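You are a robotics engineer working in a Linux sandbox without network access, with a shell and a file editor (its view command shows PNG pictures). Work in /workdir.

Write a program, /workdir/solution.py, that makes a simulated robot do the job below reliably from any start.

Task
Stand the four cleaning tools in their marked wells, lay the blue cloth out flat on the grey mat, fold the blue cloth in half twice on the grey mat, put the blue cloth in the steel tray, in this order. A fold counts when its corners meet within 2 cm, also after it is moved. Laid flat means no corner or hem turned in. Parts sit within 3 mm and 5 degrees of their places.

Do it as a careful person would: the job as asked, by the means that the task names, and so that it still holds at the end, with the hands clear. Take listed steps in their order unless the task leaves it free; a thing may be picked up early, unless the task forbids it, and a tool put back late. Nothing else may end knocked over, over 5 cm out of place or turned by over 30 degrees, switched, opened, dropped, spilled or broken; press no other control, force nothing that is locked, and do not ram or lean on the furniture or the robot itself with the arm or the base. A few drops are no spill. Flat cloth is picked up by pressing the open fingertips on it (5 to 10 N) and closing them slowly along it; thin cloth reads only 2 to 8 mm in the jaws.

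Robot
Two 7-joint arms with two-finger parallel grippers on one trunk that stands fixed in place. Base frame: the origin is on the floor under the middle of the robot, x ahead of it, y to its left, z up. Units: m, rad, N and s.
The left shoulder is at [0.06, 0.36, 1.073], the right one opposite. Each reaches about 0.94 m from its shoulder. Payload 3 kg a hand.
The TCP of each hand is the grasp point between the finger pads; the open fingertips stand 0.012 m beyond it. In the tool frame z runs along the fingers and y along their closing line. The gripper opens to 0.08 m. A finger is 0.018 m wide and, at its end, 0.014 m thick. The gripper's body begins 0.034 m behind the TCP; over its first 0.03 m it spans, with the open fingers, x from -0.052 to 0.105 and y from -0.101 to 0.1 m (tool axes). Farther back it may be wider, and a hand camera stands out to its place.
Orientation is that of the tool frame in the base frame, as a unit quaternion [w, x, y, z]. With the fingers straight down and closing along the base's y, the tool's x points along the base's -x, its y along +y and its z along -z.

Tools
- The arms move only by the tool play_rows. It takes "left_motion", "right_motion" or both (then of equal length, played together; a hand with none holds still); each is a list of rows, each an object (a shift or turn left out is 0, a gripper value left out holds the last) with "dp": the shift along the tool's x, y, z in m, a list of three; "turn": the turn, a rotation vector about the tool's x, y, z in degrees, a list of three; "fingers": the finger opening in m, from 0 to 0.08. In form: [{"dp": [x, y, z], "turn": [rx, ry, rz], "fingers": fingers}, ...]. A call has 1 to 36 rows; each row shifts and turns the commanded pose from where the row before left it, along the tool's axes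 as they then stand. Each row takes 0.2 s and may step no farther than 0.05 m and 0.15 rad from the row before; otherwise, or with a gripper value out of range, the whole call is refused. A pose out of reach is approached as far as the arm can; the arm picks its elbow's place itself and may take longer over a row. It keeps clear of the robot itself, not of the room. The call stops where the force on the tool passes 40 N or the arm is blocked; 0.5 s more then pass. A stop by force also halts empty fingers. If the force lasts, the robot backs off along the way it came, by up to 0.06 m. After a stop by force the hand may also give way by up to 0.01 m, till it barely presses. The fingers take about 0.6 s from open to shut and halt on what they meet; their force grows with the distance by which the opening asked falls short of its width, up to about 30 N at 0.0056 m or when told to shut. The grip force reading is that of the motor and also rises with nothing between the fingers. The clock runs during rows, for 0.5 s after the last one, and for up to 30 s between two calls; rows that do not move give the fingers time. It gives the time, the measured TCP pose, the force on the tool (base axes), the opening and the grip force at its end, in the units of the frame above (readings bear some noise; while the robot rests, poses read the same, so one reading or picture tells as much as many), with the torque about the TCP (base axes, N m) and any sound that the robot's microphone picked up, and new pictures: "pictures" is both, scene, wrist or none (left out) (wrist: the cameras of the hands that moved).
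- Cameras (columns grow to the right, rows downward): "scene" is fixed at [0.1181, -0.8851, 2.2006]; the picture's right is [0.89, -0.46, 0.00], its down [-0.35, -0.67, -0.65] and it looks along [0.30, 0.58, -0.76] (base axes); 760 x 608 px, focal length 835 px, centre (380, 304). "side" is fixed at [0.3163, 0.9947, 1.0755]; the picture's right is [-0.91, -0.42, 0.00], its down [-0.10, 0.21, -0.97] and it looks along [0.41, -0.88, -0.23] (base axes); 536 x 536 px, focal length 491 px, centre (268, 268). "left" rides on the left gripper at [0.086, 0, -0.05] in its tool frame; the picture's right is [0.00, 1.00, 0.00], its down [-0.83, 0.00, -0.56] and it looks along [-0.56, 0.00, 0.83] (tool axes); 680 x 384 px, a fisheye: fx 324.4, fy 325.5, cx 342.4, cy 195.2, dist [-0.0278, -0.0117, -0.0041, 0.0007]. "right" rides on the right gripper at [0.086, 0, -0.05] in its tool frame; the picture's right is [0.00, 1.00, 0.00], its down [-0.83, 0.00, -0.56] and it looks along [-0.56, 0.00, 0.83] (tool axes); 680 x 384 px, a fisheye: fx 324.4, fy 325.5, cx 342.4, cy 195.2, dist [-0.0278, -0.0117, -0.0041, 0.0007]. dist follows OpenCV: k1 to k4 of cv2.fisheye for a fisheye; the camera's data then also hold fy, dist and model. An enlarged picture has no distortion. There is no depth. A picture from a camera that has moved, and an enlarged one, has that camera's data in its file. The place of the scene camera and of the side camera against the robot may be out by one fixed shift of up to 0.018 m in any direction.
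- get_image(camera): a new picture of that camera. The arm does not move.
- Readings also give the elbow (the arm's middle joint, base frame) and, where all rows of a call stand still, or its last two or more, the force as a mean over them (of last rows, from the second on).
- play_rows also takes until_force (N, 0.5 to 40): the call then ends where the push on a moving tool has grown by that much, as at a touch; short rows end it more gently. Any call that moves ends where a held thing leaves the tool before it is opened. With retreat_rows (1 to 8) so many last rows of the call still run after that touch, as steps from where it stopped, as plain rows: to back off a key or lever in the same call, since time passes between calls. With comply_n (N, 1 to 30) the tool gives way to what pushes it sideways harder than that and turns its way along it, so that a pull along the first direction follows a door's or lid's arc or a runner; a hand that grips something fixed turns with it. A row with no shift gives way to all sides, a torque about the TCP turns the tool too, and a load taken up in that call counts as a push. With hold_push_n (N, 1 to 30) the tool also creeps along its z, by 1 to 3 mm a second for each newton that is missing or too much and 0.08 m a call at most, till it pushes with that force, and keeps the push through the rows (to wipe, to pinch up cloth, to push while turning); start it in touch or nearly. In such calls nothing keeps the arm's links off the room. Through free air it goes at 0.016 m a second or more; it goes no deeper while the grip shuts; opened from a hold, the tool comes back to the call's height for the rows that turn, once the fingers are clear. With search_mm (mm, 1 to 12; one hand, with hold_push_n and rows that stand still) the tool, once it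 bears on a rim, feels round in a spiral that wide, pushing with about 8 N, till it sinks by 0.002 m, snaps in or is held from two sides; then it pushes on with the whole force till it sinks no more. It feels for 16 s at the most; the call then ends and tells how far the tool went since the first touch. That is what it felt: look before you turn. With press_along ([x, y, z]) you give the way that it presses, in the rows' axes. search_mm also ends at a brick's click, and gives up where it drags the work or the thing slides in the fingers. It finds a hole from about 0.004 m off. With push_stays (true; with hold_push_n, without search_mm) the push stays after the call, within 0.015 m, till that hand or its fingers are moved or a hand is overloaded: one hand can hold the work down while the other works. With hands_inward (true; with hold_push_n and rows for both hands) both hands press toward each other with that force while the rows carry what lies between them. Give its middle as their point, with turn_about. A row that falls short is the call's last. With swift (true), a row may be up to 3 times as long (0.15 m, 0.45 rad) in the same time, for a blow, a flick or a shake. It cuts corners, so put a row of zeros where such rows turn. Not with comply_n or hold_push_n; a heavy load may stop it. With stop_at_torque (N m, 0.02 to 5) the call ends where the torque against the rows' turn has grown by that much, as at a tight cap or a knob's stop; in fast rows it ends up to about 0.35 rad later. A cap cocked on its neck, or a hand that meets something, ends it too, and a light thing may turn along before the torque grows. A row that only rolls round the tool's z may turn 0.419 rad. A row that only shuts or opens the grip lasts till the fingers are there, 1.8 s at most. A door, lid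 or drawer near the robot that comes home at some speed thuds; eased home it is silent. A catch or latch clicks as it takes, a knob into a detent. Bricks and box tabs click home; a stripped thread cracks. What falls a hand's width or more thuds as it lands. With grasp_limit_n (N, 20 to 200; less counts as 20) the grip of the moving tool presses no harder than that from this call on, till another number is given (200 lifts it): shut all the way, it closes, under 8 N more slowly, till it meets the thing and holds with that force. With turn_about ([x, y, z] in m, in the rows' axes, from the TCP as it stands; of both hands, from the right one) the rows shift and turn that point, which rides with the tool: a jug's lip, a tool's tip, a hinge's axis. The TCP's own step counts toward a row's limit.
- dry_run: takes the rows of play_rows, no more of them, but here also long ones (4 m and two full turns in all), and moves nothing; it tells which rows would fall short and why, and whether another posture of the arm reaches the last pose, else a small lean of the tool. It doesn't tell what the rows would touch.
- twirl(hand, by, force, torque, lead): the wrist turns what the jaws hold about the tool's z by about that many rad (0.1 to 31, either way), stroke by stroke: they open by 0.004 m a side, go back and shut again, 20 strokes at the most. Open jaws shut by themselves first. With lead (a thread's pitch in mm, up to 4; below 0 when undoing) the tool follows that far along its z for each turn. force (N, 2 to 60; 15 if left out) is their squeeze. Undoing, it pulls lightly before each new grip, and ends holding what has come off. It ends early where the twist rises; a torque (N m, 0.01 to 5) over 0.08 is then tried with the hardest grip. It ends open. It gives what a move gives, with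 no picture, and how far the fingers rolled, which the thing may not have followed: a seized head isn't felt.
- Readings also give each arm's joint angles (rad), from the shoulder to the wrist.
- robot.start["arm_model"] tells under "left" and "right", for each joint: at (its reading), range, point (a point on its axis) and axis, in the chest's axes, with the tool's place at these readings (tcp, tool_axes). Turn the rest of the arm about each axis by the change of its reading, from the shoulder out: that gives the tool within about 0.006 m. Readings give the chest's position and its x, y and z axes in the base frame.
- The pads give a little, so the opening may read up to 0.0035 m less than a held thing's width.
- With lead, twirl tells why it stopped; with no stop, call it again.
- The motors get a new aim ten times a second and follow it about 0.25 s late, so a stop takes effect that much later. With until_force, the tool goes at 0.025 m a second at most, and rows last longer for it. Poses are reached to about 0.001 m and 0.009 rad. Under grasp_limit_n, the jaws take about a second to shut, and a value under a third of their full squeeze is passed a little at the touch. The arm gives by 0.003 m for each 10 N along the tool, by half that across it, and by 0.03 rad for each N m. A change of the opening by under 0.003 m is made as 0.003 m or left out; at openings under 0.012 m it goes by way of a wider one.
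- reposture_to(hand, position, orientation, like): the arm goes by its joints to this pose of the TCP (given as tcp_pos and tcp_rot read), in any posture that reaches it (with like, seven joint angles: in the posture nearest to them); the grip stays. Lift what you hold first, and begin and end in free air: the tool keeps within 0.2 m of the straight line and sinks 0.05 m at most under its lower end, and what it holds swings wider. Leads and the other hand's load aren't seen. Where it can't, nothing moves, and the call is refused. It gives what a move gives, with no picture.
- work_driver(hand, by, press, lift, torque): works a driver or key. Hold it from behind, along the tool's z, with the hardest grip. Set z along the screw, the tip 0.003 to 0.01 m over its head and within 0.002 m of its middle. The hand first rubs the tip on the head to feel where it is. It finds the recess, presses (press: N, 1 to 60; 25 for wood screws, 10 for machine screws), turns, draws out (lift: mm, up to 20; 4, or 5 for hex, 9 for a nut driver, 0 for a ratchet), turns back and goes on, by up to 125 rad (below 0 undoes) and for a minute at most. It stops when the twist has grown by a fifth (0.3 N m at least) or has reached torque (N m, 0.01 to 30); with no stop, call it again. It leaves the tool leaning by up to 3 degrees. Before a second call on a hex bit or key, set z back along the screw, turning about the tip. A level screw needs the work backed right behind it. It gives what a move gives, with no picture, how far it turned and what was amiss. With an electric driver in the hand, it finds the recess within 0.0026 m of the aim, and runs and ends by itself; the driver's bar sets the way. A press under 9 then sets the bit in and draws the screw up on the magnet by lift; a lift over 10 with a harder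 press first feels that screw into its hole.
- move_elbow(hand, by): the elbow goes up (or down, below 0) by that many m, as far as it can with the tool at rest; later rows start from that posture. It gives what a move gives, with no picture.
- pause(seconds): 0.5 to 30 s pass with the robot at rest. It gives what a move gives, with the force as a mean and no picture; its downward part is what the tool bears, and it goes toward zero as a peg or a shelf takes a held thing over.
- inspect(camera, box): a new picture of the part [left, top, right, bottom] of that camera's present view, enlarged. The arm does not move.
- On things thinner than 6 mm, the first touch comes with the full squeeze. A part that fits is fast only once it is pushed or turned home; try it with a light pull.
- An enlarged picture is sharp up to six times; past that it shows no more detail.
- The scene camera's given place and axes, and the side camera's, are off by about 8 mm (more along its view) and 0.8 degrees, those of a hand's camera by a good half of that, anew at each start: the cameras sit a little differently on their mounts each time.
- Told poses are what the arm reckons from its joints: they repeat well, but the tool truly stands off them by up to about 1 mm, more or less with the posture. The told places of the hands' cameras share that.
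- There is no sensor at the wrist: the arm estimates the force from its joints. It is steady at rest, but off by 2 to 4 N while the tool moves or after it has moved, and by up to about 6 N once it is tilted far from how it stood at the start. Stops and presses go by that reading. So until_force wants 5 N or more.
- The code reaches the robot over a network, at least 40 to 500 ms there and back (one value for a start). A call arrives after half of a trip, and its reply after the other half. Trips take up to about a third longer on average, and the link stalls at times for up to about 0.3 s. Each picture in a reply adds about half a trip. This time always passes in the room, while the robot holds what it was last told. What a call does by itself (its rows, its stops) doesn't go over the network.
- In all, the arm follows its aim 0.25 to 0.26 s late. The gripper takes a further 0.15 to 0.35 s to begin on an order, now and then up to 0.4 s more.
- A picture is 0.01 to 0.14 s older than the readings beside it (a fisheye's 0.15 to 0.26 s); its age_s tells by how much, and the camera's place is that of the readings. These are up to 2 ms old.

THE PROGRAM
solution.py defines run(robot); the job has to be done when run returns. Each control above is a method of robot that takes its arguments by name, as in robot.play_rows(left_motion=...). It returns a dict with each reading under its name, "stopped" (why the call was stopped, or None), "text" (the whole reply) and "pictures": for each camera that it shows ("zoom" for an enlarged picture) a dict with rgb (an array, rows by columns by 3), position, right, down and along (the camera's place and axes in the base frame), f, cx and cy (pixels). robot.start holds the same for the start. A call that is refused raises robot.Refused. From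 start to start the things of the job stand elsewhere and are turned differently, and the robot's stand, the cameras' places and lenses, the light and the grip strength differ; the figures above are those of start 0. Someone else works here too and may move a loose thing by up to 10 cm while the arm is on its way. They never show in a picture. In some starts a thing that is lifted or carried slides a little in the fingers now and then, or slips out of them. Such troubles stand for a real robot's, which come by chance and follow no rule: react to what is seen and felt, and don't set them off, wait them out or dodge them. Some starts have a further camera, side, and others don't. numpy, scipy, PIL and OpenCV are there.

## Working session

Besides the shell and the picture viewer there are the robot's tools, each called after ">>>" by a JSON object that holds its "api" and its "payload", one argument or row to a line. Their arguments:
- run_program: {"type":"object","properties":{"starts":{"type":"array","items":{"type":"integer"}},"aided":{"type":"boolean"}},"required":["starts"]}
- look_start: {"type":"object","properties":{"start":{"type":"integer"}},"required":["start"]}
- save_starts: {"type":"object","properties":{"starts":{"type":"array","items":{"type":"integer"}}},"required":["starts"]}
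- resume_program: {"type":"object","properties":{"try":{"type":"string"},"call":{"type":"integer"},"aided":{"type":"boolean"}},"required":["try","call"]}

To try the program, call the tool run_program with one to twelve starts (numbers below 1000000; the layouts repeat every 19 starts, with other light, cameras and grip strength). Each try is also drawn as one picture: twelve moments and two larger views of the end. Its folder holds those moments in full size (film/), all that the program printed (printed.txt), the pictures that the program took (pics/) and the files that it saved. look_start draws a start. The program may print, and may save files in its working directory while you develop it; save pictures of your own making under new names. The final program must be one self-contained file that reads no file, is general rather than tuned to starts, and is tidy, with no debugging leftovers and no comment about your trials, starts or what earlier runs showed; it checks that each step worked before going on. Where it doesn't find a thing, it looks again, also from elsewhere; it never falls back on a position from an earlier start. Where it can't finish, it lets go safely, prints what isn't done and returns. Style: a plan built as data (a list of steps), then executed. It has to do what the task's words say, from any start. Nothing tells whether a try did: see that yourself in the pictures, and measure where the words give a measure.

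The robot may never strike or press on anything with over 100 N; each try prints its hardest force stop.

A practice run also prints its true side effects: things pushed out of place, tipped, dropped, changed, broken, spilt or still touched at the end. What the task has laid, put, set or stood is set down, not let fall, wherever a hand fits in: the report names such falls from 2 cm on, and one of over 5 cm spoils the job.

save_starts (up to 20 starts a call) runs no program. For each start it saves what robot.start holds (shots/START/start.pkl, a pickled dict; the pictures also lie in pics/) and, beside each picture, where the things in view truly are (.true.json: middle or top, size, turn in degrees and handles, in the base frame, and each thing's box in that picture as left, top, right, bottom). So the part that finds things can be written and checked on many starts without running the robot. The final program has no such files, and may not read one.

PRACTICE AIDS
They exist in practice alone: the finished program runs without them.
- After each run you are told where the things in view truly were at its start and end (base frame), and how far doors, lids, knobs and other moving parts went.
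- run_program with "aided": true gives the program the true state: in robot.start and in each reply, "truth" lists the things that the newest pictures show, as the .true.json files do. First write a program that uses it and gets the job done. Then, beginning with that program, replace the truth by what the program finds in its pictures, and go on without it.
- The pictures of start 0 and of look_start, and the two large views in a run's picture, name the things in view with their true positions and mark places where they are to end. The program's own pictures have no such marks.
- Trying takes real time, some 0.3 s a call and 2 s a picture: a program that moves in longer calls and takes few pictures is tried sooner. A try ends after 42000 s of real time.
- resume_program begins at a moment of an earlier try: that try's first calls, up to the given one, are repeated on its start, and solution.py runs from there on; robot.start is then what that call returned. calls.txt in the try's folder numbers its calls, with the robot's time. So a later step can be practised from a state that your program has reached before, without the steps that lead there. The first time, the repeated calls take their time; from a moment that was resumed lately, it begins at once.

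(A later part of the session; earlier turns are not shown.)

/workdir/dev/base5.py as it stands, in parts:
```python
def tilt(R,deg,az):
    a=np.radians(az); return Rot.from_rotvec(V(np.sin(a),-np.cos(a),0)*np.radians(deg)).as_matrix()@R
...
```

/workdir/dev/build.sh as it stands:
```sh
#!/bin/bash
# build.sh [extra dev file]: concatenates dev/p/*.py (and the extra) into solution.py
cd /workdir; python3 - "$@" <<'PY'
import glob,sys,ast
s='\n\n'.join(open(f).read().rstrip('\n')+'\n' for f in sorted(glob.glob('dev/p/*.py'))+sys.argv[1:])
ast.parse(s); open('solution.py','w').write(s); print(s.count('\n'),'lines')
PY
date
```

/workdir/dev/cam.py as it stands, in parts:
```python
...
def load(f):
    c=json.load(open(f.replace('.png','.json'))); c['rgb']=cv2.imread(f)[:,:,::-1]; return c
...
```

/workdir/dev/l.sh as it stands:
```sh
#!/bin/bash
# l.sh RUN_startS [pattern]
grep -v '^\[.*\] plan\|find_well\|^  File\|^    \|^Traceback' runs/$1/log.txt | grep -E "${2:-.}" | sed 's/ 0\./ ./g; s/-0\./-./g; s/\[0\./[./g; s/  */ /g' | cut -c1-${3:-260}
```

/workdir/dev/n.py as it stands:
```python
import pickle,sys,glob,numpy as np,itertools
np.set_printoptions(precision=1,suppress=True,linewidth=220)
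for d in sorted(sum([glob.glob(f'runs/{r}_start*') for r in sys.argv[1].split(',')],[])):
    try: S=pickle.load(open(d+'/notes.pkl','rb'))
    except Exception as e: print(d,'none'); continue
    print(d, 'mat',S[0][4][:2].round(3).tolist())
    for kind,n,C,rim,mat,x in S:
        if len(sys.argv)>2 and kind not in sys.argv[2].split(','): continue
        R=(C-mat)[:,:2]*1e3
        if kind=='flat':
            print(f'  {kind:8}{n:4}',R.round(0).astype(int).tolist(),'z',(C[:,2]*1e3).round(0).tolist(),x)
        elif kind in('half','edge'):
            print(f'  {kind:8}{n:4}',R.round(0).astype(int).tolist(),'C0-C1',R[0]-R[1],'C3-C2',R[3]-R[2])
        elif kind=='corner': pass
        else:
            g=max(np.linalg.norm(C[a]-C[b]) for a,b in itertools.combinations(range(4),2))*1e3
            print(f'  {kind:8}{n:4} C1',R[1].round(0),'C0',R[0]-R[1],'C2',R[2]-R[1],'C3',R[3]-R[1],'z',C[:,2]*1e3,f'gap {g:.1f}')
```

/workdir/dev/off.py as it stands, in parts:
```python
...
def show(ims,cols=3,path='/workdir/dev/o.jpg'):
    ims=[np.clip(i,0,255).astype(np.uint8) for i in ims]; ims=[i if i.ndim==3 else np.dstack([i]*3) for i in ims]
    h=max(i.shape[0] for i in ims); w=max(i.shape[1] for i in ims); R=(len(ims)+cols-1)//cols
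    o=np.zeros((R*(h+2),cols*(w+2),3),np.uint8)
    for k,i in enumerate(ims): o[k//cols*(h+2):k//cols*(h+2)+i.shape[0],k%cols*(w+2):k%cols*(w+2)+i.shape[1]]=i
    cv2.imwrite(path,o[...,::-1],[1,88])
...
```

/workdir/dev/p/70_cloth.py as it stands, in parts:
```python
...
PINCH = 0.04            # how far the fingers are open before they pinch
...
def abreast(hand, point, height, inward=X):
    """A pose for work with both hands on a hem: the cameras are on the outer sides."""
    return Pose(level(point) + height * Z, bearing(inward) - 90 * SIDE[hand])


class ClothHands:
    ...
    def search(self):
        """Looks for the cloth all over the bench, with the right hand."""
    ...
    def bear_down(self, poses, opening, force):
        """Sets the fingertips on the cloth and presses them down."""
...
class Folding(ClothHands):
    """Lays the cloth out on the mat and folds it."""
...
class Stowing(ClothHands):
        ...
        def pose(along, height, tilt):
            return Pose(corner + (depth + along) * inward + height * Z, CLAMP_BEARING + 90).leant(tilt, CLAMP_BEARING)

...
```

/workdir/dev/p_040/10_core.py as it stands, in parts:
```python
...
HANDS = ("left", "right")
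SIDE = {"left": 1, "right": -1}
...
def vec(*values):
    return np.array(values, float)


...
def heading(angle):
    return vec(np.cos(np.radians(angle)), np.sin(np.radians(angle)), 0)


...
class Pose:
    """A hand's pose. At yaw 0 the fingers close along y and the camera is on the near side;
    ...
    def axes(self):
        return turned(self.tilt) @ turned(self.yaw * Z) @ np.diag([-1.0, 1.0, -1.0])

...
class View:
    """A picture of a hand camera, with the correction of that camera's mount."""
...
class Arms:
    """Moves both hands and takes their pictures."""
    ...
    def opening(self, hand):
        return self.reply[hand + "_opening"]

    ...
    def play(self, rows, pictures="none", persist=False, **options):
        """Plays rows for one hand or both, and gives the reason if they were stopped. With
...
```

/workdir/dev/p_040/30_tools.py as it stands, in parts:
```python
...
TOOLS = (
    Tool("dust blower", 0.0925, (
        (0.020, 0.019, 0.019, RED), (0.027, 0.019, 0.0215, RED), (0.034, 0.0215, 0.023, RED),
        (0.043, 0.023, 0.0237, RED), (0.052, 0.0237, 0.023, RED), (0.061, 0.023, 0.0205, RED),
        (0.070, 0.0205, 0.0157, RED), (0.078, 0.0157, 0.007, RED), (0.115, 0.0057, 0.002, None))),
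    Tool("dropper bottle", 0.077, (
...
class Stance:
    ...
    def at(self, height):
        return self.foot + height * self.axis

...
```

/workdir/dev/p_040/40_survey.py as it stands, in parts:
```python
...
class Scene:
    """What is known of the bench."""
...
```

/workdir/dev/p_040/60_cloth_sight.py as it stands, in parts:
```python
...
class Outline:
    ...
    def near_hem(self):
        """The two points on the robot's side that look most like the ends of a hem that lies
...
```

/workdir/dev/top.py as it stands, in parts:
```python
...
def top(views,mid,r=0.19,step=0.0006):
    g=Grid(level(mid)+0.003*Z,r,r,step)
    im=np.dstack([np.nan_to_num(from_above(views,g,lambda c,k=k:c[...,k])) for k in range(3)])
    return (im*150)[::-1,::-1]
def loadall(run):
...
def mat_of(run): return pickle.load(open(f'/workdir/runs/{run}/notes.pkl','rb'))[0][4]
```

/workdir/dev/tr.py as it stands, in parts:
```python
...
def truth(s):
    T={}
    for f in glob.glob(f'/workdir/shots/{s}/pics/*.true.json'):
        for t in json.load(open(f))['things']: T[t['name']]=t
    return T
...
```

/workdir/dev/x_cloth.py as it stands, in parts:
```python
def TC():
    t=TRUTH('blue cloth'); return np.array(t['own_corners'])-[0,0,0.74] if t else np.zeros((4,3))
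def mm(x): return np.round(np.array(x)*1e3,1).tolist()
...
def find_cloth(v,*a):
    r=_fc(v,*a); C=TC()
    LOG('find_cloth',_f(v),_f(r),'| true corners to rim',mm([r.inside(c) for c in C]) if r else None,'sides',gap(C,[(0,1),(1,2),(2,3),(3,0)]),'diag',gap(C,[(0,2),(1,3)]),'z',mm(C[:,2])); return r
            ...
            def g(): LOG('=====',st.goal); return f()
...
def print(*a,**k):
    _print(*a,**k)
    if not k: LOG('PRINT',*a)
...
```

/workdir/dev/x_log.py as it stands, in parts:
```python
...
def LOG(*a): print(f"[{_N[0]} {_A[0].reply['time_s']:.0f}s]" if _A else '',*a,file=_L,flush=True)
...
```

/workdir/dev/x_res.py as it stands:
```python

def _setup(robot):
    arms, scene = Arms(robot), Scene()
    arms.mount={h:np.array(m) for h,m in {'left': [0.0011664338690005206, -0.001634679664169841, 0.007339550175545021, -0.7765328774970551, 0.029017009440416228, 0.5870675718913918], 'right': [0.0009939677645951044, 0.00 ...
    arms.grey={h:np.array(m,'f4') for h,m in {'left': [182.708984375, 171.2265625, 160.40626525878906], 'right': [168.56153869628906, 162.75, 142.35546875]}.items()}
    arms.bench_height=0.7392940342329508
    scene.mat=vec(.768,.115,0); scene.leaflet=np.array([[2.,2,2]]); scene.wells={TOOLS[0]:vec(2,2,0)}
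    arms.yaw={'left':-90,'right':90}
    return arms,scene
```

```bash
cd /workdir; python3 dev/n.py 044 flat,half,packet | cut -c1-190 | sed 's/np.float64//g; s/  */ /g' | awk '/^runs/{print;k=0;next} /packet/{k++; if(k==3)next} {print}'; for s in 49 46 50 51 52 53 54 55 56 68; do dev/l.sh 044_start$s "Trouble|STOP|TEXT" 150 | sed "s/^/$s /"; done
```

```text
runs/044_start46 mat [0.618, 0.065]
 flat 134 [[-150, -161], [118, -160], [116, 115], [-154, 108]] z [3.0, 3.0, 3.0, 3.0] [[88, 94, 94, 94], (0.26553354255578), (0.008283389456234675), 0.95335853026281
 half 146 [[-30, -165], [-30, -167], [-23, 109], [-27, 109]] C0-C1 [0. 2.] C3-C2 [-4. 0.]
 packet 160 C1 [ -31. -165.] C0 [1. 1.] C2 [ 3. -13.] C3 [ 0. -5.] z [3. 3. 3. 8.] gap 14.1
 packet 170 C1 [ -94. -561.] C0 [ 2. -1.] C2 [-8. -8.] C3 [-4. -4.] z [ -6. -6. -11. -1.] gap 13.2
 packet 184 C1 [ 83. -267.] C0 [-4. 2.] C2 [-3. 11.] C3 [-6. -1.] z [5. 6. 6. 7.] gap 12.4
runs/044_start49 mat [0.669, 0.115]
 flat 137 [[-151, -161], [114, -162], [116, 112], [-155, 105]] z [3.0, 3.0, 3.0, 7.0] [[94, 96, 96, 92], (0.2613791850932281), (0.008134553942015598), 0.952510021919
 half 148 [[-31, -166], [-30, -167], [-26, 110], [-32, 107]] C0-C1 [-1. 1.] C3-C2 [-6. -3.]
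 packet 162 C1 [ -30. -164.] C0 [0. 1.] C2 [ 3. -14.] C3 [-35. 31.] z [ 3. 4. 3. 38.] gap 68.5
 packet 172 C1 [ -96. -560.] C0 [1. 0.] C2 [-10. -10.] C3 [-7. 6.] z [-4. -3. -8. 11.] gap 25.0
 packet 186 C1 [ 78. -269.] C0 [-4. 3.] C2 [-5. 12.] C3 [5. 1.] z [ 6. 7. 6. 12.] gap 16.0
runs/044_start50 mat [0.568, 0.115]
 flat 139 [[-147, -159], [120, -154], [113, 121], [-157, 109]] z [3.0, 3.0, 3.0, 3.0] [[90, 94, 92, 94], (0.2632937522995941), (0.00848134385560377), 0.9537029889683
 half 149 [[-31, -165], [-30, -168], [-24, 108], [-29, 108]] C0-C1 [-1. 3.] C3-C2 [-5. 0.]
 packet 166 C1 [ -30. -168.] C0 [0. 3.] C2 [ 5. -7.] C3 [-1. 1.] z [ 3. 4. 4. 10.] gap 11.7
 packet 176 C1 [-100. -559.] C0 [2. 1.] C2 [-4. -8.] C3 [-1. 0.] z [-3. -2. -3. 5.] gap 11.7
 packet 190 C1 [ 82. -264.] C0 [-4. 1.] C2 [-7. 7.] C3 [-4. -3.] z [5. 6. 7. 8.] gap 10.5
runs/044_start51 mat [0.716, 0.066]
 flat 132 [[-148, -162], [117, -160], [115, 116], [-155, 108]] z [3.0, 3.0, 3.0, 3.0] [[88, 94, 94, 92], (0.26280487057891444), (0.008567954309269476), 0.95829448372
 half 143 [[-32, -167], [-30, -168], [-23, 108], [-27, 106]] C0-C1 [-2. 1.] C3-C2 [-4. -2.]
 packet 159 C1 [ -29. -168.] C0 [-1. 1.] C2 [ 5. -2.] C3 [-1. 7.] z [3. 4. 6. 9.] gap 11.2
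 packet 169 C1 [-105. -565.] C0 [0. 2.] C2 [ 0. -6.] C3 [5. 3.] z [-5. -5. -3. 4.] gap 12.4
 packet 183 C1 [ 91. -257.] C0 [-2. 0.] C2 [-5. 2.] C3 [ -5. -13.] z [5. 6. 6. 8.] gap 15.1
runs/044_start52 mat [0.617, 0.166]
 flat 138 [[-148, -161], [119, -157], [114, 117], [-156, 109]] z [3.0, 3.0, 3.0, 3.0] [[92, 96, 94, 92], (0.2632096681777138), (0.007834344678803971), 0.950703638264
 half 148 [[-29, -166], [-29, -168], [-23, 108], [-29, 108]] C0-C1 [0. 2.] C3-C2 [-6. 0.]
 packet 162 C1 [ -29. -167.] C0 [0. 2.] C2 [ 2. -8.] C3 [-3. 0.] z [3. 4. 6. 9.] gap 10.6
 packet 172 C1 [ -98. -562.] C0 [2. 0.] C2 [-6. -7.] C3 [-2. 1.] z [-5. -4. -2. 5.] gap 11.4
 packet 186 C1 [ 82. -264.] C0 [-1. 4.] C2 [-3. 6.] C3 [-2. -7.] z [5. 6. 7. 8.] gap 13.1
runs/044_start53 mat [0.667, 0.115]
 flat 136 [[-149, -162], [117, -160], [116, 114], [-154, 107]] z [3.0, 3.0, 3.0, 3.0] [[88, 94, 94, 94], (0.2644012102846732), (0.007995888228368397), 0.956093239820
 half 147 [[-27, -165], [-28, -165], [-24, 110], [-30, 111]] C0-C1 [1. 0.] C3-C2 [-6. 1.]
 packet 164 C1 [ -27. -166.] C0 [1. 0.] C2 [ 0. -7.] C3 [-5. -1.] z [3. 4. 5. 9.] gap 8.8
 packet 174 C1 [ -99. -566.] C0 [ 1. -1.] C2 [-6. -4.] C3 [-4. 0.] z [-11. -10. -12. -3.] gap 10.0
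 packet 188 C1 [ 80. -260.] C0 [-3. 1.] C2 [-3. 2.] C3 [-5. -9.] z [11. 12. 14. 11.] gap 11.6
runs/044_start54 mat [0.667, 0.065]
 flat 134 [[-151, -163], [114, -164], [118, 111], [-152, 108]] z [3.0, 3.0, 3.0, 3.0] [[86, 94, 94, 96], (0.2619788924491607), (0.009074165505437281), 0.950581805259
 half 144 [[-30, -167], [-30, -166], [-24, 110], [-29, 109]] C0-C1 [ 0. -1.] C3-C2 [-5. -1.]
 packet 160 C1 [ -30. -167.] C0 [1. 0.] C2 [ 6. -11.] C3 [ 1. -3.] z [3. 4. 4. 9.] gap 12.5
 packet 171 C1 [ -99. -559.] C0 [ 0. -2.] C2 [ -7. -11.] C3 [-2. -4.] z [-5. -4. -8. 2.] gap 13.6
 packet 185 C1 [ 88. -266.] C0 [-6. 3.] C2 [-8. 11.] C3 [-5. 0.] z [5. 6. 5. 8.] gap 13.6
runs/044_start55 mat [0.67, 0.116]
 flat 135 [[-150, -161], [118, -155], [112, 120], [-158, 109]] z [3.0, 3.0, 3.0, 3.0] [[88, 94, 94, 94], (0.2652591185991539), (0.00794310876108559), 0.9596723313501
 half 145 [[-31, -168], [-33, -167], [-26, 108], [-30, 108]] C0-C1 [ 2. -1.] C3-C2 [-4. 0.]
 packet 161 C1 [ -32. -169.] C0 [2. 0.] C2 [ 4. -4.] C3 [0. 4.] z [ 3. 4. 5. 10.] gap 10.2
 packet 172 C1 [-106. -565.] C0 [ 1. -1.] C2 [-2. -6.] C3 [2. 1.] z [-8. -6. -8. 2.] gap 12.8
 packet 186 C1 [ 83. -262.] C0 [-1. 3.] C2 [-4. 4.] C3 [-4. -8.] z [5. 6. 7. 8.] gap 12.0
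runs/044_start56 mat [0.568, 0.066]
 flat 134 [[-149, -160], [118, -160], [116, 116], [-153, 108]] z [3.0, 3.0, 3.0, 3.0] [[88, 92, 90, 92], (0.2636000758725232), (0.008378776315011424), 0.950892663642
 half 144 [[-30, -167], [-30, -169], [-22, 107], [-27, 106]] C0-C1 [0. 2.] C3-C2 [-5. -1.]
 packet 158 C1 [ -29. -169.] C0 [0. 2.] C2 [ 3. -4.] C3 [-3. 5.] z [ 3. 4. 5. 10.] gap 11.9
 packet 168 C1 [-105. -566.] C0 [1. 1.] C2 [-2. -5.] C3 [2. 3.] z [-6. -5. -6. 4.] gap 13.4
 packet 182 C1 [ 83. -261.] C0 [-1. 3.] C2 [-3. 4.] C3 [ 0. -9.] z [5. 6. 7. 8.] gap 13.4
runs/044_start68 mat [0.668, 0.115]
 flat 142 [[-151, -161], [116, -156], [114, 118], [-158, 105]] z [3.0, 3.0, 3.0, 6.0] [[90, 96, 94, 96], (0.2629278988620264), (0.008488075281598504), 0.960772914738
 half 152 [[-30, -165], [-30, -164], [-25, 111], [-30, 106]] C0-C1 [ 0. -1.] C3-C2 [-5. -5.]
 packet 168 C1 [ -31. -159.] C0 [ 1. -3.] C2 [ 0. -11.] C3 [-2. 5.] z [ 4. 4. 3. 16.] gap 20.7
 packet 178 C1 [ -97. -562.] C0 [-1. -3.] C2 [-10. -5.] C3 [3. 3.] z [-4. -3. -5. 11.] gap 22.1
 packet 192 C1 [ 78. -262.] C0 [-5. 3.] C2 [-1. 6.] C3 [ 0. -10.] z [ 7. 7. 8. 13.] gap 16.8
49 [34 74s] STOP stopped in row 10 (left hand): the force on the tool changed by as much as was asked; the commanded pose now l
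49 [68 136s] STOP stopped in row 9 (left hand): the force on the tool changed by as much as was asked; the commanded pose now li
49 [85 164s] STOP stopped in row 9 (left hand): the force on the tool changed by as much as was asked; the commanded pose now li
49 [141 281s] STOP stopped in row 9 (right hand): the held thing left the tool; the commanded pose is now the measured one
46 [139 244s] STOP stopped in row 9 (right hand): the held thing left the tool; the commanded pose is now the measured one
50 [34 64s] STOP stopped in row 10 (left hand): the force on the tool changed by as much as was asked; the commanded pose now l
50 [68 123s] STOP stopped in row 10 (left hand): the force on the tool changed by as much as was asked; the commanded pose now l
52 [85 172s] STOP stopped in row 6 (left hand): the force on the tool changed by as much as was asked; the commanded pose now li
53 [34 83s] STOP stopped in row 9 (left hand): the force on the tool changed by as much as was asked; the commanded pose now li
53 [51 114s] STOP stopped in row 10 (left hand): the force on the tool changed by as much as was asked; the commanded pose now l
53 [116 243s] STOP stopped in row 9 (right hand): the held thing left the tool; the commanded pose is now the measured one
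55 [34 62s] STOP stopped in row 10 (left hand): the force on the tool changed by as much as was asked; the commanded pose now l
56 [68 119s] STOP stopped in row 10 (left hand): the force on the tool changed by as much as was asked; the commanded pose now l
68 [51 106s] STOP stopped in row 9 (left hand): the force on the tool changed by as much as was asked; the commanded pose now li
68 [85 167s] STOP stopped in row 10 (left hand): the force on the tool changed by as much as was asked; the commanded pose now l
```

View /workdir/runs/044_start68/film.png

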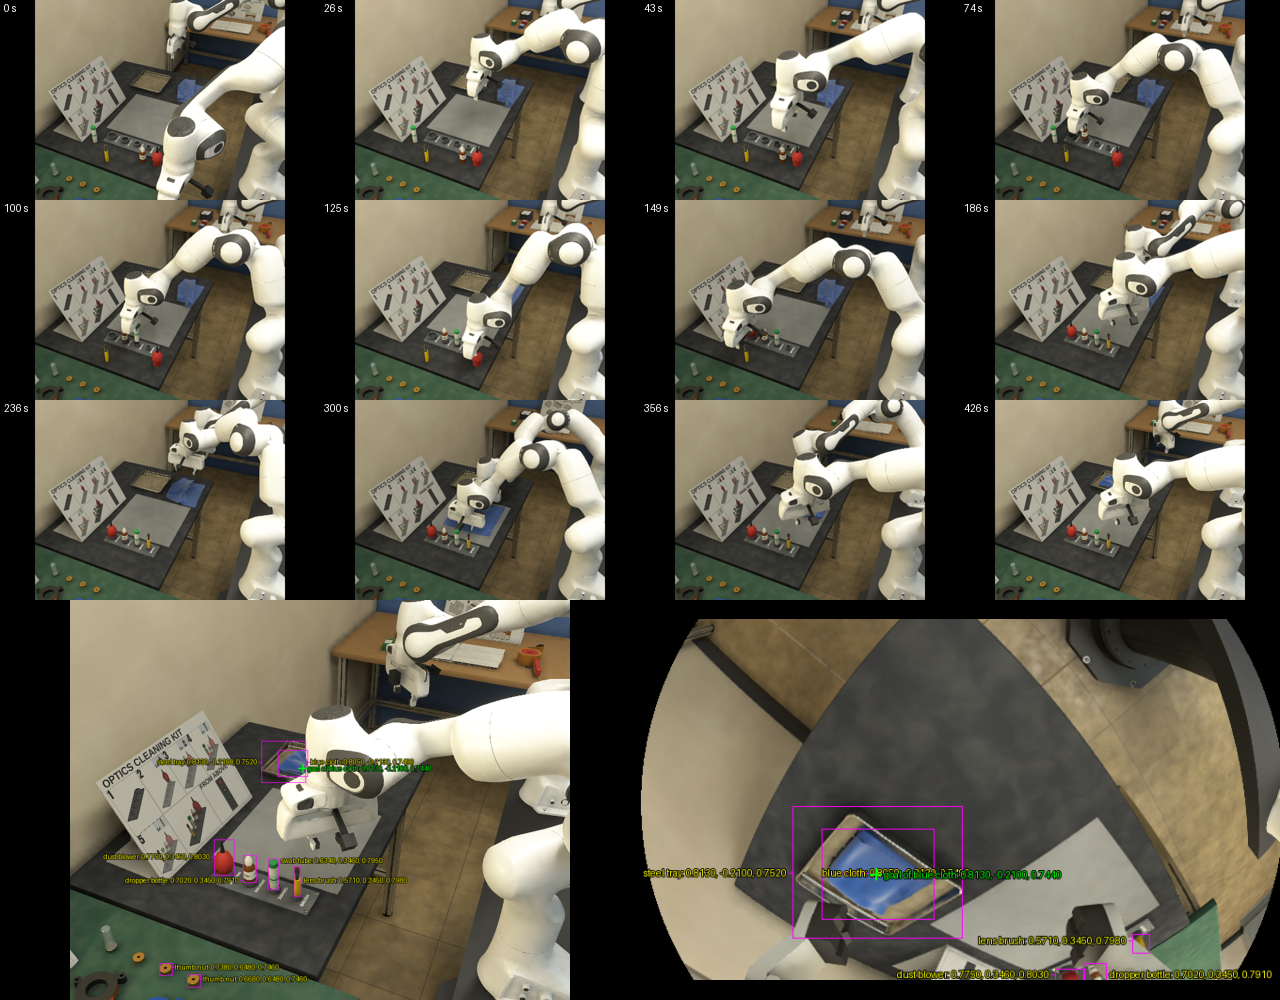

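```bash
cd /workdir; for s in 49 68; do dev/l.sh 044_start$s "=====|hem|find_cloth|pinched" 230 | sed -n '4,13p' | sed 's/O(mid.*whole/../'; done; cd dev; python3 - <<'EOF'
from top import *
import re
ims=[]
for run in ['044_start49','044_start68']:
    V=loadall(run); L=open(f'/workdir/runs/{run}/log.txt').read(); n=int(re.search(r'\[(\d+) \d+s\]    pinched',L).group(1)); m=mat_of(run)
    ns=[k for k in V if k<n][-2:]+[k for k in V if k>n][:2]
    for k in ns:
        C=np.array(V[k][0].truth['blue cloth']['own_corners'])-[0,0,.74]; print(k,(C[3]-m)*1e3+[180,175,0])
        ims.append(top([v for v in V[k] if v.hand=='left'] or V[k],C[3]+[.02,-.02,0],0.06,0.0004))
show(ims,4)
EOF
```

```text
[99 194s] ===== lay the cloth out flat on the mat
[102 202s] find_cloth (V102) .. True) | true corners to rim [.6, -1.3, 31.5, -1.4] sides [158.8, 251.5, 96.5, 264.3] diag [205.6, 342.1] z [1.0, 1.0, 6.0, 3.0]
[102 202s] hem [[-.5, 1.3, 3.0], [-.7, .9, 1.0]]
[117 231s] find_cloth (V117, V117) .. True) | true corners to rim [-1.4, -1.4, 31.1, -.2] sides [167.3, 250.0, 162.9, 266.3] diag [258.5, 347.5] z [1.0, 1.0, 1.0, 1.0
[117 231s] hem [[-.0, .4, 1.0], [-1.2, -1.0, 1.0]]
[121 242s] pinched [(0.0019, np.float64(0.0147)), (0.0019, np.float64(0.0142))]
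[129 263s] find_cloth (V129, V129) .. True) | true corners to rim [-2.6, -1.7, -2.1, -4.5] sides [260.0, 274.0, 268.2, 265.2] diag [378.4, 376.2] z [3.0, 3.0, 3.0, 10.0
[137 276s] find_cloth (V137, V137) .. True) | true corners to rim [-1.5, -1.7, -2.2, -2.3] sides [265.0, 274.0, 271.1, 266.1] diag [381.9, 379.0] z [3.0, 3.0, 3.0, 7.0]
[137 276s] ===== fold the cloth in half
[142 288s] pinched [(0.0019, np.float64(0.0167)), (0.0019, np.float64(0.0161))]
[99 197s] ===== lay the cloth out flat on the mat
[102 206s] find_cloth (V102) .. True) | true corners to rim [.7, -.7, 31.8, -1.2] sides [158.8, 251.5, 96.5, 264.3] diag [205.6, 342.1] z [1.0, 1.0, 6.0, 3.0]
[102 206s] hem [[-.0, 1.5, 3.0], [-.4, .9, 1.0]]
[118 238s] find_cloth (V118, V118) .. True) | true corners to rim [-.1, -.1, 32.7, -.6] sides [165.5, 249.6, 163.2, 266.2] diag [258.8, 346.3] z [1.0, 1.0, 1.0, 1.0]
[118 238s] hem [[-1.4, -1.0, 1.0], [-1.6, .5, 1.0]]
[123 255s] pinched [(0.0023, np.float64(0.0134)), (0.0023, np.float64(0.0129))]
[134 282s] find_cloth (V134, V134) .. True) | true corners to rim [-3.1, -1.0, -1.5, -1.0] sides [262.0, 274.0, 270.7, 261.3] diag [381.4, 373.6] z [3.0, 3.0, 3.0, 11.0
[142 296s] find_cloth (V142, V142) .. True) | true corners to rim [-1.6, -1.0, -1.5, -1.3] sides [267.0, 274.0, 272.3, 266.1] diag [384.8, 378.4] z [3.0, 3.0, 3.0, 6.0]
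[142 296s] ===== fold the cloth in half
[146 308s] pinched [(0.0021, np.float64(0.0155)), (0.0021, np.float64(0.015))]
102 [0.3253 6.0999 3.    ]
117 [-22.6747 -13.9001   1.    ]
129 [ 28.3253 279.0999  10.    ]
137 [ 25.3253 280.0999   7.    ]
102 [0.7871 5.8406 3.    ]
118 [-22.2129 -13.1594   1.    ]
134 [ 23.7871 274.8406  11.    ]
142 [ 21.7871 279.8406   6.    ]
```

View /workdir/dev/o.jpg

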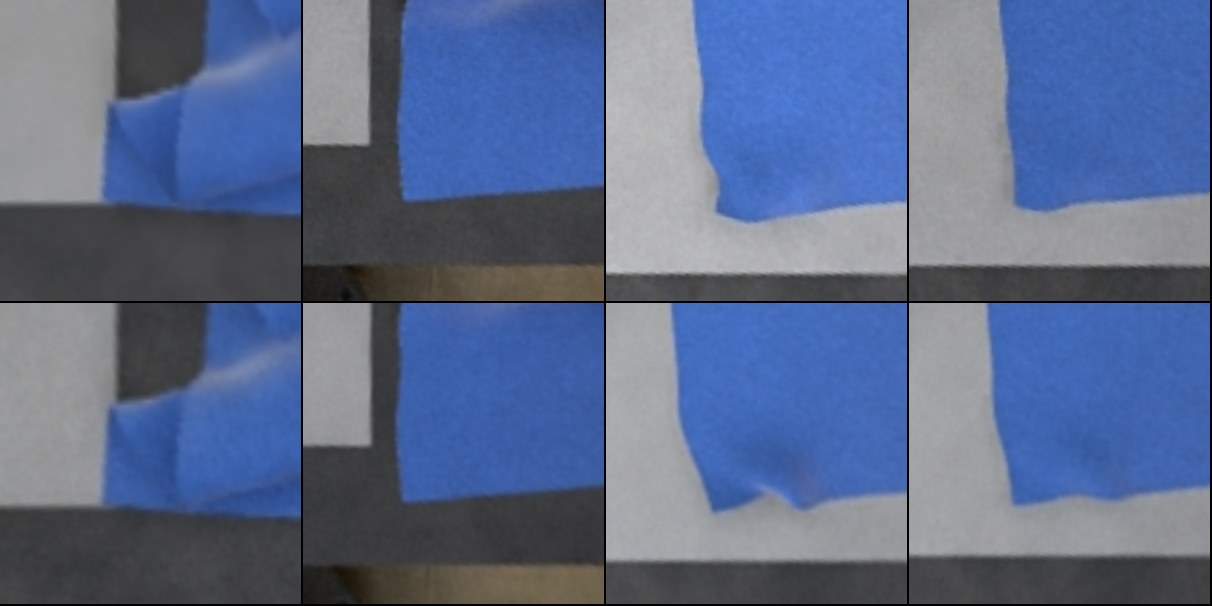

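```bash
cd /workdir; cat > dev/mkres.py <<'EOF'
import pickle,sys,numpy as np
run,call=sys.argv[1],int(sys.argv[2])
V=[v for v in pickle.load(open(f'runs/{run}/views.pkl','rb')) if v['n']<=call]; v=V[-1]
try: mat=pickle.load(open(f'runs/{run}/notes.pkl','rb'))[0][4]
except Exception: mat=np.array(v['truth']['grey mat'].get('top'))*[1,1,0]
yaw={h:[w['yaw'] for w in V if w['hand']==h][-1] for h in('left','right')}
open('dev/x_res.py','w').write(f'''def _setup(robot):
    arms, scene = Arms(robot), Scene()
    arms.mount={{h:np.array(m) for h,m in { {h:m.tolist() for h,m in v['mount'].items()} }.items()}}
    arms.grey={{h:np.array(m,'f4') for h,m in { {h:m.tolist() for h,m in v['grey'].items()} }.items()}}
    arms.bench_height={float(v['bench'])}
    scene.mat=vec(*{mat.tolist()}); scene.leaflet=np.array([[2.,2,2]]); scene.wells={{TOOLS[0]:vec(2,2,0)}}
    arms.yaw={ {h:float(y) for h,y in yaw.items()} }
    return arms,scene
''')
EOF
python3 dev/mkres.py 044_start49 117; cat dev/x_res.py | cut -c1-150; sed -n 112,124p runs/044_start49/calls.txt | cut -c1-150
cat > dev/x_pin.py <<'EOF'
GRIP=(0.012,0.014)
def _rel(s,tag):
    a=s.arms; V=[View(a,h,a.reply['pictures'][h]) for h in HANDS]
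    C=TC(); out={}
    for h in HANDS:
        p=a.pose(h); c=min(C,key=lambda c:np.linalg.norm(c-p.at)); inward=heading(p.yaw+90*SIDE[h]); d=c-p.at
        out[h]=mm([d@inward,d@np.cross(Z,inward)*SIDE[h],d[2]])+[round(a.opening(h)*1e3,1),round(p.at[2]*1e3,1),p.tilt[:2].round(2).tolist(),np.round(a.reply[h+'_force'],1).tolist()]
    LOG('REL',tag,out)
def _run(robot):
    arms,scene=_setup(robot); self=Folding(arms,scene)
    V=[View(arms,h,arms.reply['pictures'][h]) for h in HANDS]
    ends,inward=find_cloth(V,(arms.pose('left').at+arms.pose('right').at)/2,.26,.26).near_hem(); along=np.cross(Z,inward)
    grips={hand: abreast(hand, ends[hand] + GRIP[0] * inward - GRIP[1] * SIDE[hand] * along, 0, inward) for hand in HANDS}
    self.bear_down(grips,PINCH,8)
    arms.play({h:[{}] for h in HANDS},pictures='wrist',persist=True,hold_push_n=8); _rel(self,'down')
    for ws in ((.036,.032),(.028,),(.024,),(.020,),(.016,.012),(.008,.004,0,0,0)):
        arms.play({h:[{'fingers':w,'dp':[0.00002,0,0]} for w in ws] for h in HANDS},pictures='wrist',persist=True,hold_push_n=8); _rel(self,ws[-1])
EOF
dev/build.sh dev/x_log.py dev/x_cloth.py dev/x_res.py dev/x_pin.py
```

```text
def _setup(robot):
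    arms, scene = Arms(robot), Scene()
    arms.mount={h:np.array(m) for h,m in {'left': [-0.0034039153930653142, 0.004586084704242487, 0.0032208615605985435, -0.11346659456658494, 0.361571
    arms.grey={h:np.array(m,'f4') for h,m in {'left': [134.45703125, 131.3271484375, 115.23193359375], 'right': [164.98439025878906, 153.85107421875, 
    arms.bench_height=0.7393391538644876
    scene.mat=vec(*[0.6686747034937561, 0.11490014469222971, 0.0]); scene.leaflet=np.array([[2.,2,2]]); scene.wells={TOOLS[0]:vec(2,2,0)}
    arms.yaw={'left': -92.91683531703745, 'right': 87.08316468296259}
    return arms,scene
112 221.3 s play_rows
113 223.1 s play_rows
114 224.4 s play_rows
115 225.6 s play_rows
116 229.3 s play_rows
117 231.0 s play_rows
118 233.3 s play_rows
119 235.1 s play_rows
120 236.6 s play_rows
121 242.3 s play_rows
122 245.5 s play_rows
123 253.6 s play_rows
124 254.6 s play_rows
1754 lines
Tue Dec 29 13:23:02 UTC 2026
```

>>> {"api": "resume_program", "payload": {
  "try": "044_start49",
  "call": 117,
  "aided": true
}}

```text
start 49: the program ran to its end; ended at 255 s after 12 calls; force stops 0; side effects: ck cloth is still touched; picture: runs/045_start49/film.png
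truly, at the start (base frame, m): dust blower middle [0.499, 0.408, 0.797], turned 115.0 degrees; dropper bottle middle [0.567, 0.418, 0.785], turned 75.0 degrees; swab tube middle [0.844, 0.401, 0.789], turned -60.0 degrees; lens brush middle [0.719, 0.486, 0.791], turned -106.0 degrees; blue cloth middle [0.551, -0.213, 0.746], its own corners [[0.476, -0.318, 0.741], [0.627, -0.367, 0.741], [0.552, -0.127, 0.746], [0.489, -0.054, 0.743]], 51% lying open; grey mat top [0.668, 0.115, 0.742], turned -90.0 degrees; steel tray top [0.813, -0.21, 0.744], turned -90.0 degrees; steel tray middle [0.813, -0.21, 0.752], turned -90.0 degrees
truly, at the end (base frame, m): dust blower middle [0.775, 0.345, 0.803], turned 119.0 degrees; dropper bottle middle [0.702, 0.345, 0.791], turned -120.0 degrees; swab tube middle [0.635, 0.345, 0.795], turned -60.0 degrees; lens brush middle [0.572, 0.345, 0.798], turned -105.0 degrees; blue cloth middle [0.572, -0.216, 0.744], its own corners [[0.492, -0.341, 0.741], [0.643, -0.373, 0.741], [0.619, -0.124, 0.741], [0.48, -0.073, 0.74]], 72% lying open; grey mat top [0.668, 0.115, 0.742], turned -90.0 degrees; steel tray top [0.813, -0.21, 0.744], turned -90.0 degrees; steel tray middle [0.813, -0.21, 0.752], turned -90.0 degrees
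END gap 341.4
```

```bash
cd /workdir; dev/l.sh 045_start49 "REL|STOP" 250; cd dev; python3 - <<'EOF'
from top import *
V=loadall('045_start49'); ims=[]
for h in HANDS:
    for k in sorted(V)[-7:]:
        v=[v for v in V[k] if v.hand==h][0]; ims.append(v.rgb[200:384,250:434])
show(ims,7)
EOF
```

```text
[5 239s] REL down {'left': [-12.8, 14.5, -13.5, 40.0, np.float64(14.5), [.01, -.32], [-1.1, -1.9, 8.5]], 'right': [-11.9, 14.4, -13.1, 40.0, np.float64(14.1), [.09, -.24], [-.4, .2, 6.7]]}
[6 241s] REL .032 {'left': [-14.1, 13.8, -13.5, 32.0, np.float64(14.5), [.01, -.32], [.4, -1.0, 7.6]], 'right': [-15.2, 14.3, -13.3, 32.3, np.float64(14.3), [.0, -.0], [.6, -1.0, 6.0]]}
[7 243s] REL .028 {'left': [-12.4, 14.6, -10.3, 28.2, np.float64(14.3), [.01, -.32], [.5, -2.2, 7.2]], 'right': [-12.6, 14.6, -10.3, 27.5, np.float64(14.3), [.16, .0], [-.8, -.8, 6.0]]}
[8 246s] REL .024 {'left': [-10.6, 15.0, -13.4, 23.7, np.float64(14.4), [.0, -.16], [1.5, -1.3, 6.5]], 'right': [-10.8, 15.3, -9.9, 24.0, np.float64(13.9), [-.32, -.17], [-1.0, .4, 8.4]]}
[9 248s] REL .02 {'left': [-4.8, 14.7, -13.3, 12.8, np.float64(14.3), [.09, -.4], [2.9, -2.0, 6.5]], 'right': [-10.1, 15.5, -10.9, 19.8, np.float64(13.9), [-.07, -.25], [-1.1, -1.1, 8.6]]}
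[10 251s] REL .012 {'left': [-4.0, 15.3, -14.4, 10.6, np.float64(14.4), [-.16, -.17], [-.1, -2.0, 9.1]], 'right': [-2.6, 16.1, -13.1, 8.0, np.float64(14.1), [-.07, -.25], [1.2, -1.4, 8.5]]}
[11 251s] STOP stopped in row 2 (right hand): the held thing left the tool; the commanded pose is now the measured one
[12 255s] REL 0 {'left': [.9, 15.7, -14.8, 1.9, np.float64(14.8), [-.24, -.25], [-1.2, -1.1, 7.8]], 'right': [-.4, 16.5, -13.1, 1.9, np.float64(14.1), [-.07, -.25], [-1.6, -.9, 8.5]]}
```

View /workdir/dev/o.jpg

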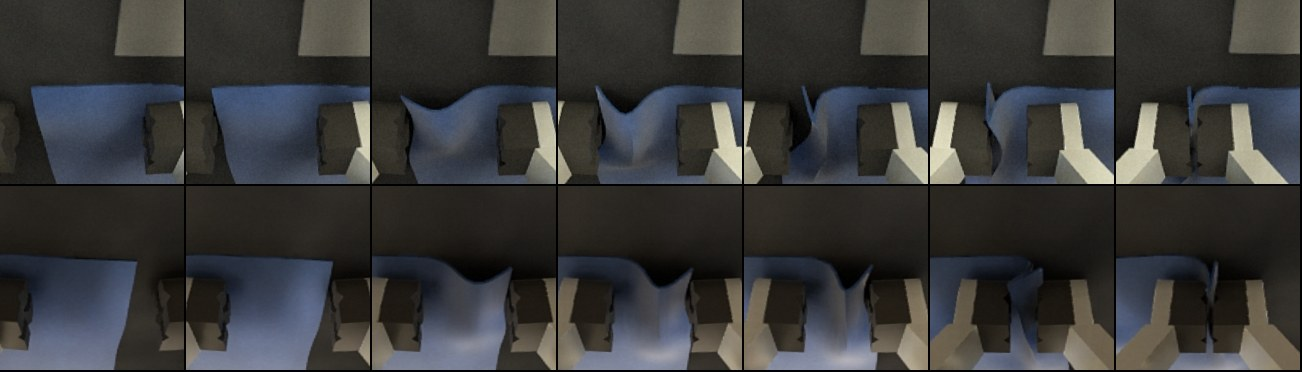

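```bash
cd /workdir; python3 - <<'EOF'
s=open('dev/x_pin.py').read()
s=s[:s.index("    self.bear_down(grips,PINCH,8)")]+'''    trial(self,grips,inward)
def closing(self,grips,widths,force=8,draw=0*X):
    rows = {hand: [{"fingers": float(after), "dp": (grip.axes.T @ draw * (before - after) / 2 + 0.00002 * (-1) ** k * X).tolist()}
                   for k, (before, after) in enumerate(zip(widths, widths[1:]))] for hand, grip in grips.items()}
    self.arms.play(rows, pictures='wrist', persist=True, hold_push_n=force); _rel(self,widths[-1])
def trial(self,grips,inward):
    self.bear_down(grips,PINCH,8)
    closing(self,grips,[PINCH, *np.arange(PINCH - 0.004, 0.0035, -0.004), 0, 0, 0, 0])
'''
open('dev/x_pin.py','w').write(s)
EOF
dev/build.sh dev/x_log.py dev/x_cloth.py dev/x_res.py dev/x_pin.py
```

```text
1758 lines
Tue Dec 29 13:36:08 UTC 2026
```

>>> {"api": "resume_program", "payload": {
  "try": "044_start49",
  "call": 117,
  "aided": true
}}

```text
start 49: the program ran to its end; ended at 254 s after 5 calls; force stops 0; side effects: ck cloth is still touched; picture: runs/046_start49/film.png
truly, at the start (base frame, m): dust blower middle [0.499, 0.408, 0.797], turned 115.0 degrees; dropper bottle middle [0.567, 0.418, 0.785], turned 75.0 degrees; swab tube middle [0.844, 0.401, 0.789], turned -60.0 degrees; lens brush middle [0.719, 0.486, 0.791], turned -106.0 degrees; blue cloth middle [0.551, -0.213, 0.746], its own corners [[0.476, -0.318, 0.741], [0.627, -0.367, 0.741], [0.552, -0.127, 0.746], [0.489, -0.054, 0.743]], 51% lying open; grey mat top [0.668, 0.115, 0.742], turned -90.0 degrees; steel tray top [0.813, -0.21, 0.744], turned -90.0 degrees; steel tray middle [0.813, -0.21, 0.752], turned -90.0 degrees
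truly, at the end (base frame, m): dust blower middle [0.775, 0.345, 0.803], turned 119.0 degrees; dropper bottle middle [0.702, 0.345, 0.791], turned -120.0 degrees; swab tube middle [0.635, 0.345, 0.795], turned -60.0 degrees; lens brush middle [0.572, 0.345, 0.798], turned -105.0 degrees; blue cloth middle [0.571, -0.216, 0.745], its own corners [[0.492, -0.339, 0.741], [0.643, -0.373, 0.741], [0.619, -0.124, 0.741], [0.48, -0.086, 0.761]], 72% lying open; grey mat top [0.668, 0.115, 0.742], turned -90.0 degrees; steel tray top [0.813, -0.21, 0.744], turned -90.0 degrees; steel tray middle [0.813, -0.21, 0.752], turned -90.0 degrees
END gap 330.7
```

```bash
cd /workdir; dev/l.sh 046_start49 "REL|STOP" 250
```

```text
[5 254s] REL 0 {'left': [.8, 1.4, 6.5, 1.9, np.float64(14.5), [.0, -.0], [1.0, -1.2, 9.0]], 'right': [-.7, 14.0, -13.1, 2.2, np.float64(14.1), [.08, -.08], [-.7, -1.9, 5.7]]}
```

```bash
cd /workdir; cat > dev/pin.sh <<'EOF'
#!/bin/bash
# pin.sh grip inset opening pause [yaw]
cat > /tmp/x_v.py <<E
GRIP=($1,$2)
def trial(self,grips,inward):
    grips={h:Pose(g.at,g.yaw-SIDE[h]*${5:-0}) for h,g in grips.items()}
    self.bear_down(grips,$3,8); w=[$3]
    for x in np.arange($3-0.004,0.0035,-0.004): w+=[x]*(1+$4*(x>0.015))
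    closing(self,grips,w+[0,0,0,0])
E
dev/build.sh dev/x_log.py dev/x_cloth.py dev/x_res.py dev/x_pin.py /tmp/x_v.py | tail -1
EOF
chmod +x dev/pin.sh; dev/pin.sh 0.012 0.014 0.04 3
```

```text
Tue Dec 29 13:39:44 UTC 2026
```

>>> {"api": "resume_program", "payload": {
  "try": "044_start49",
  "call": 117,
  "aided": true
}}

```text
start 49: the program ran to its end; ended at 250 s after 5 calls; force stops 0; side effects: ck cloth is still touched; picture: runs/047_start49/film.png
truly, at the start (base frame, m): dust blower middle [0.499, 0.408, 0.797], turned 115.0 degrees; dropper bottle middle [0.567, 0.418, 0.785], turned 75.0 degrees; swab tube middle [0.844, 0.401, 0.789], turned -60.0 degrees; lens brush middle [0.719, 0.486, 0.791], turned -106.0 degrees; blue cloth middle [0.551, -0.213, 0.746], its own corners [[0.476, -0.318, 0.741], [0.627, -0.367, 0.741], [0.552, -0.127, 0.746], [0.489, -0.054, 0.743]], 51% lying open; grey mat top [0.668, 0.115, 0.742], turned -90.0 degrees; steel tray top [0.813, -0.21, 0.744], turned -90.0 degrees; steel tray middle [0.813, -0.21, 0.752], turned -90.0 degrees
truly, at the end (base frame, m): dust blower middle [0.775, 0.345, 0.803], turned 119.0 degrees; dropper bottle middle [0.702, 0.345, 0.791], turned -120.0 degrees; swab tube middle [0.635, 0.345, 0.795], turned -60.0 degrees; lens brush middle [0.572, 0.345, 0.798], turned -105.0 degrees; blue cloth middle [0.572, -0.216, 0.744], its own corners [[0.493, -0.341, 0.741], [0.643, -0.373, 0.741], [0.618, -0.124, 0.741], [0.48, -0.073, 0.741]], 72% lying open; grey mat top [0.668, 0.115, 0.742], turned -90.0 degrees; steel tray top [0.813, -0.21, 0.744], turned -90.0 degrees; steel tray middle [0.813, -0.21, 0.752], turned -90.0 degrees
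END gap 341.4
```

```bash
cd /workdir; dev/l.sh 047_start49 "REL|STOP" 250; dev/pin.sh 0.012 0.011 0.04 0 15
```

```text
[5 249s] REL 0 {'left': [1.1, 14.5, -13.6, 1.9, np.float64(14.6), [-.07, -.25], [2.3, -.1, 8.0]], 'right': [-.4, 15.6, -13.0, 1.9, np.float64(14.0), [-.32, -.17], [-.1, -.5, 8.2]]}
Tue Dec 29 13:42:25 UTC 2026
```

>>> {"api": "resume_program", "payload": {
  "try": "044_start49",
  "call": 117,
  "aided": true
}}

```text
start 49: the program ran to its end; ended at 247 s after 5 calls; force stops 0; side effects: ck cloth is still touched; picture: runs/048_start49/film.png
truly, at the start (base frame, m): dust blower middle [0.499, 0.408, 0.797], turned 115.0 degrees; dropper bottle middle [0.567, 0.418, 0.785], turned 75.0 degrees; swab tube middle [0.844, 0.401, 0.789], turned -60.0 degrees; lens brush middle [0.719, 0.486, 0.791], turned -106.0 degrees; blue cloth middle [0.551, -0.213, 0.746], its own corners [[0.476, -0.318, 0.741], [0.627, -0.367, 0.741], [0.552, -0.127, 0.746], [0.489, -0.054, 0.743]], 51% lying open; grey mat top [0.668, 0.115, 0.742], turned -90.0 degrees; steel tray top [0.813, -0.21, 0.744], turned -90.0 degrees; steel tray middle [0.813, -0.21, 0.752], turned -90.0 degrees
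truly, at the end (base frame, m): dust blower middle [0.775, 0.345, 0.803], turned 119.0 degrees; dropper bottle middle [0.702, 0.345, 0.791], turned -120.0 degrees; swab tube middle [0.635, 0.345, 0.795], turned -60.0 degrees; lens brush middle [0.572, 0.345, 0.798], turned -105.0 degrees; blue cloth middle [0.57, -0.216, 0.745], its own corners [[0.494, -0.335, 0.741], [0.643, -0.373, 0.741], [0.618, -0.123, 0.741], [0.481, -0.078, 0.74]], 73% lying open; grey mat top [0.668, 0.115, 0.742], turned -90.0 degrees; steel tray top [0.813, -0.21, 0.744], turned -90.0 degrees; steel tray middle [0.813, -0.21, 0.752], turned -90.0 degrees
END gap 336.6
```

```bash
cd /workdir; dev/l.sh 048_start49 "REL|STOP" 250; dev/pin.sh 0.012 0.006 0.04 0
```

```text
[5 246s] REL 0 {'left': [.1, 8.0, -14.6, 2.2, np.float64(14.6), [-.16, .02], [-.9, -.6, 8.1]], 'right': [-.5, 7.1, -13.0, 2.2, np.float64(14.0), [-.16, -.03], [.8, -.2, 7.9]]}
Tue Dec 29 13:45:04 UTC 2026
```

>>> {"api": "resume_program", "payload": {
  "try": "044_start49",
  "call": 117,
  "aided": true
}}

```text
start 49: the program ran to its end; ended at 244 s after 4 calls; force stops 0; side effects: ck cloth is still touched; picture: runs/049_start49/film.png
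truly, at the start (base frame, m): dust blower middle [0.499, 0.408, 0.797], turned 115.0 degrees; dropper bottle middle [0.567, 0.418, 0.785], turned 75.0 degrees; swab tube middle [0.844, 0.401, 0.789], turned -60.0 degrees; lens brush middle [0.719, 0.486, 0.791], turned -106.0 degrees; blue cloth middle [0.551, -0.213, 0.746], its own corners [[0.476, -0.318, 0.741], [0.627, -0.367, 0.741], [0.552, -0.127, 0.746], [0.489, -0.054, 0.743]], 51% lying open; grey mat top [0.668, 0.115, 0.742], turned -90.0 degrees; steel tray top [0.813, -0.21, 0.744], turned -90.0 degrees; steel tray middle [0.813, -0.21, 0.752], turned -90.0 degrees
truly, at the end (base frame, m): dust blower middle [0.775, 0.345, 0.803], turned 119.0 degrees; dropper bottle middle [0.702, 0.345, 0.791], turned -120.0 degrees; swab tube middle [0.635, 0.345, 0.795], turned -60.0 degrees; lens brush middle [0.572, 0.345, 0.798], turned -105.0 degrees; blue cloth middle [0.572, -0.216, 0.745], its own corners [[0.493, -0.34, 0.741], [0.643, -0.373, 0.741], [0.618, -0.124, 0.741], [0.481, -0.085, 0.754]], 71% lying open; grey mat top [0.668, 0.115, 0.742], turned -90.0 degrees; steel tray top [0.813, -0.21, 0.744], turned -90.0 degrees; steel tray middle [0.813, -0.21, 0.752], turned -90.0 degrees
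END gap 330.7
```

```bash
cd /workdir; dev/l.sh 049_start49 "REL|STOP" 250
```

```text
[4 243s] REL 0 {'left': [1.2, -4.6, -.5, 1.9, np.float64(14.5), [-.08, -.08], [.9, -1.3, 8.3]], 'right': [-.0, 6.7, -13.0, 1.9, np.float64(14.0), [-.23, -.41], [.1, -1.4, 7.5]]}
```

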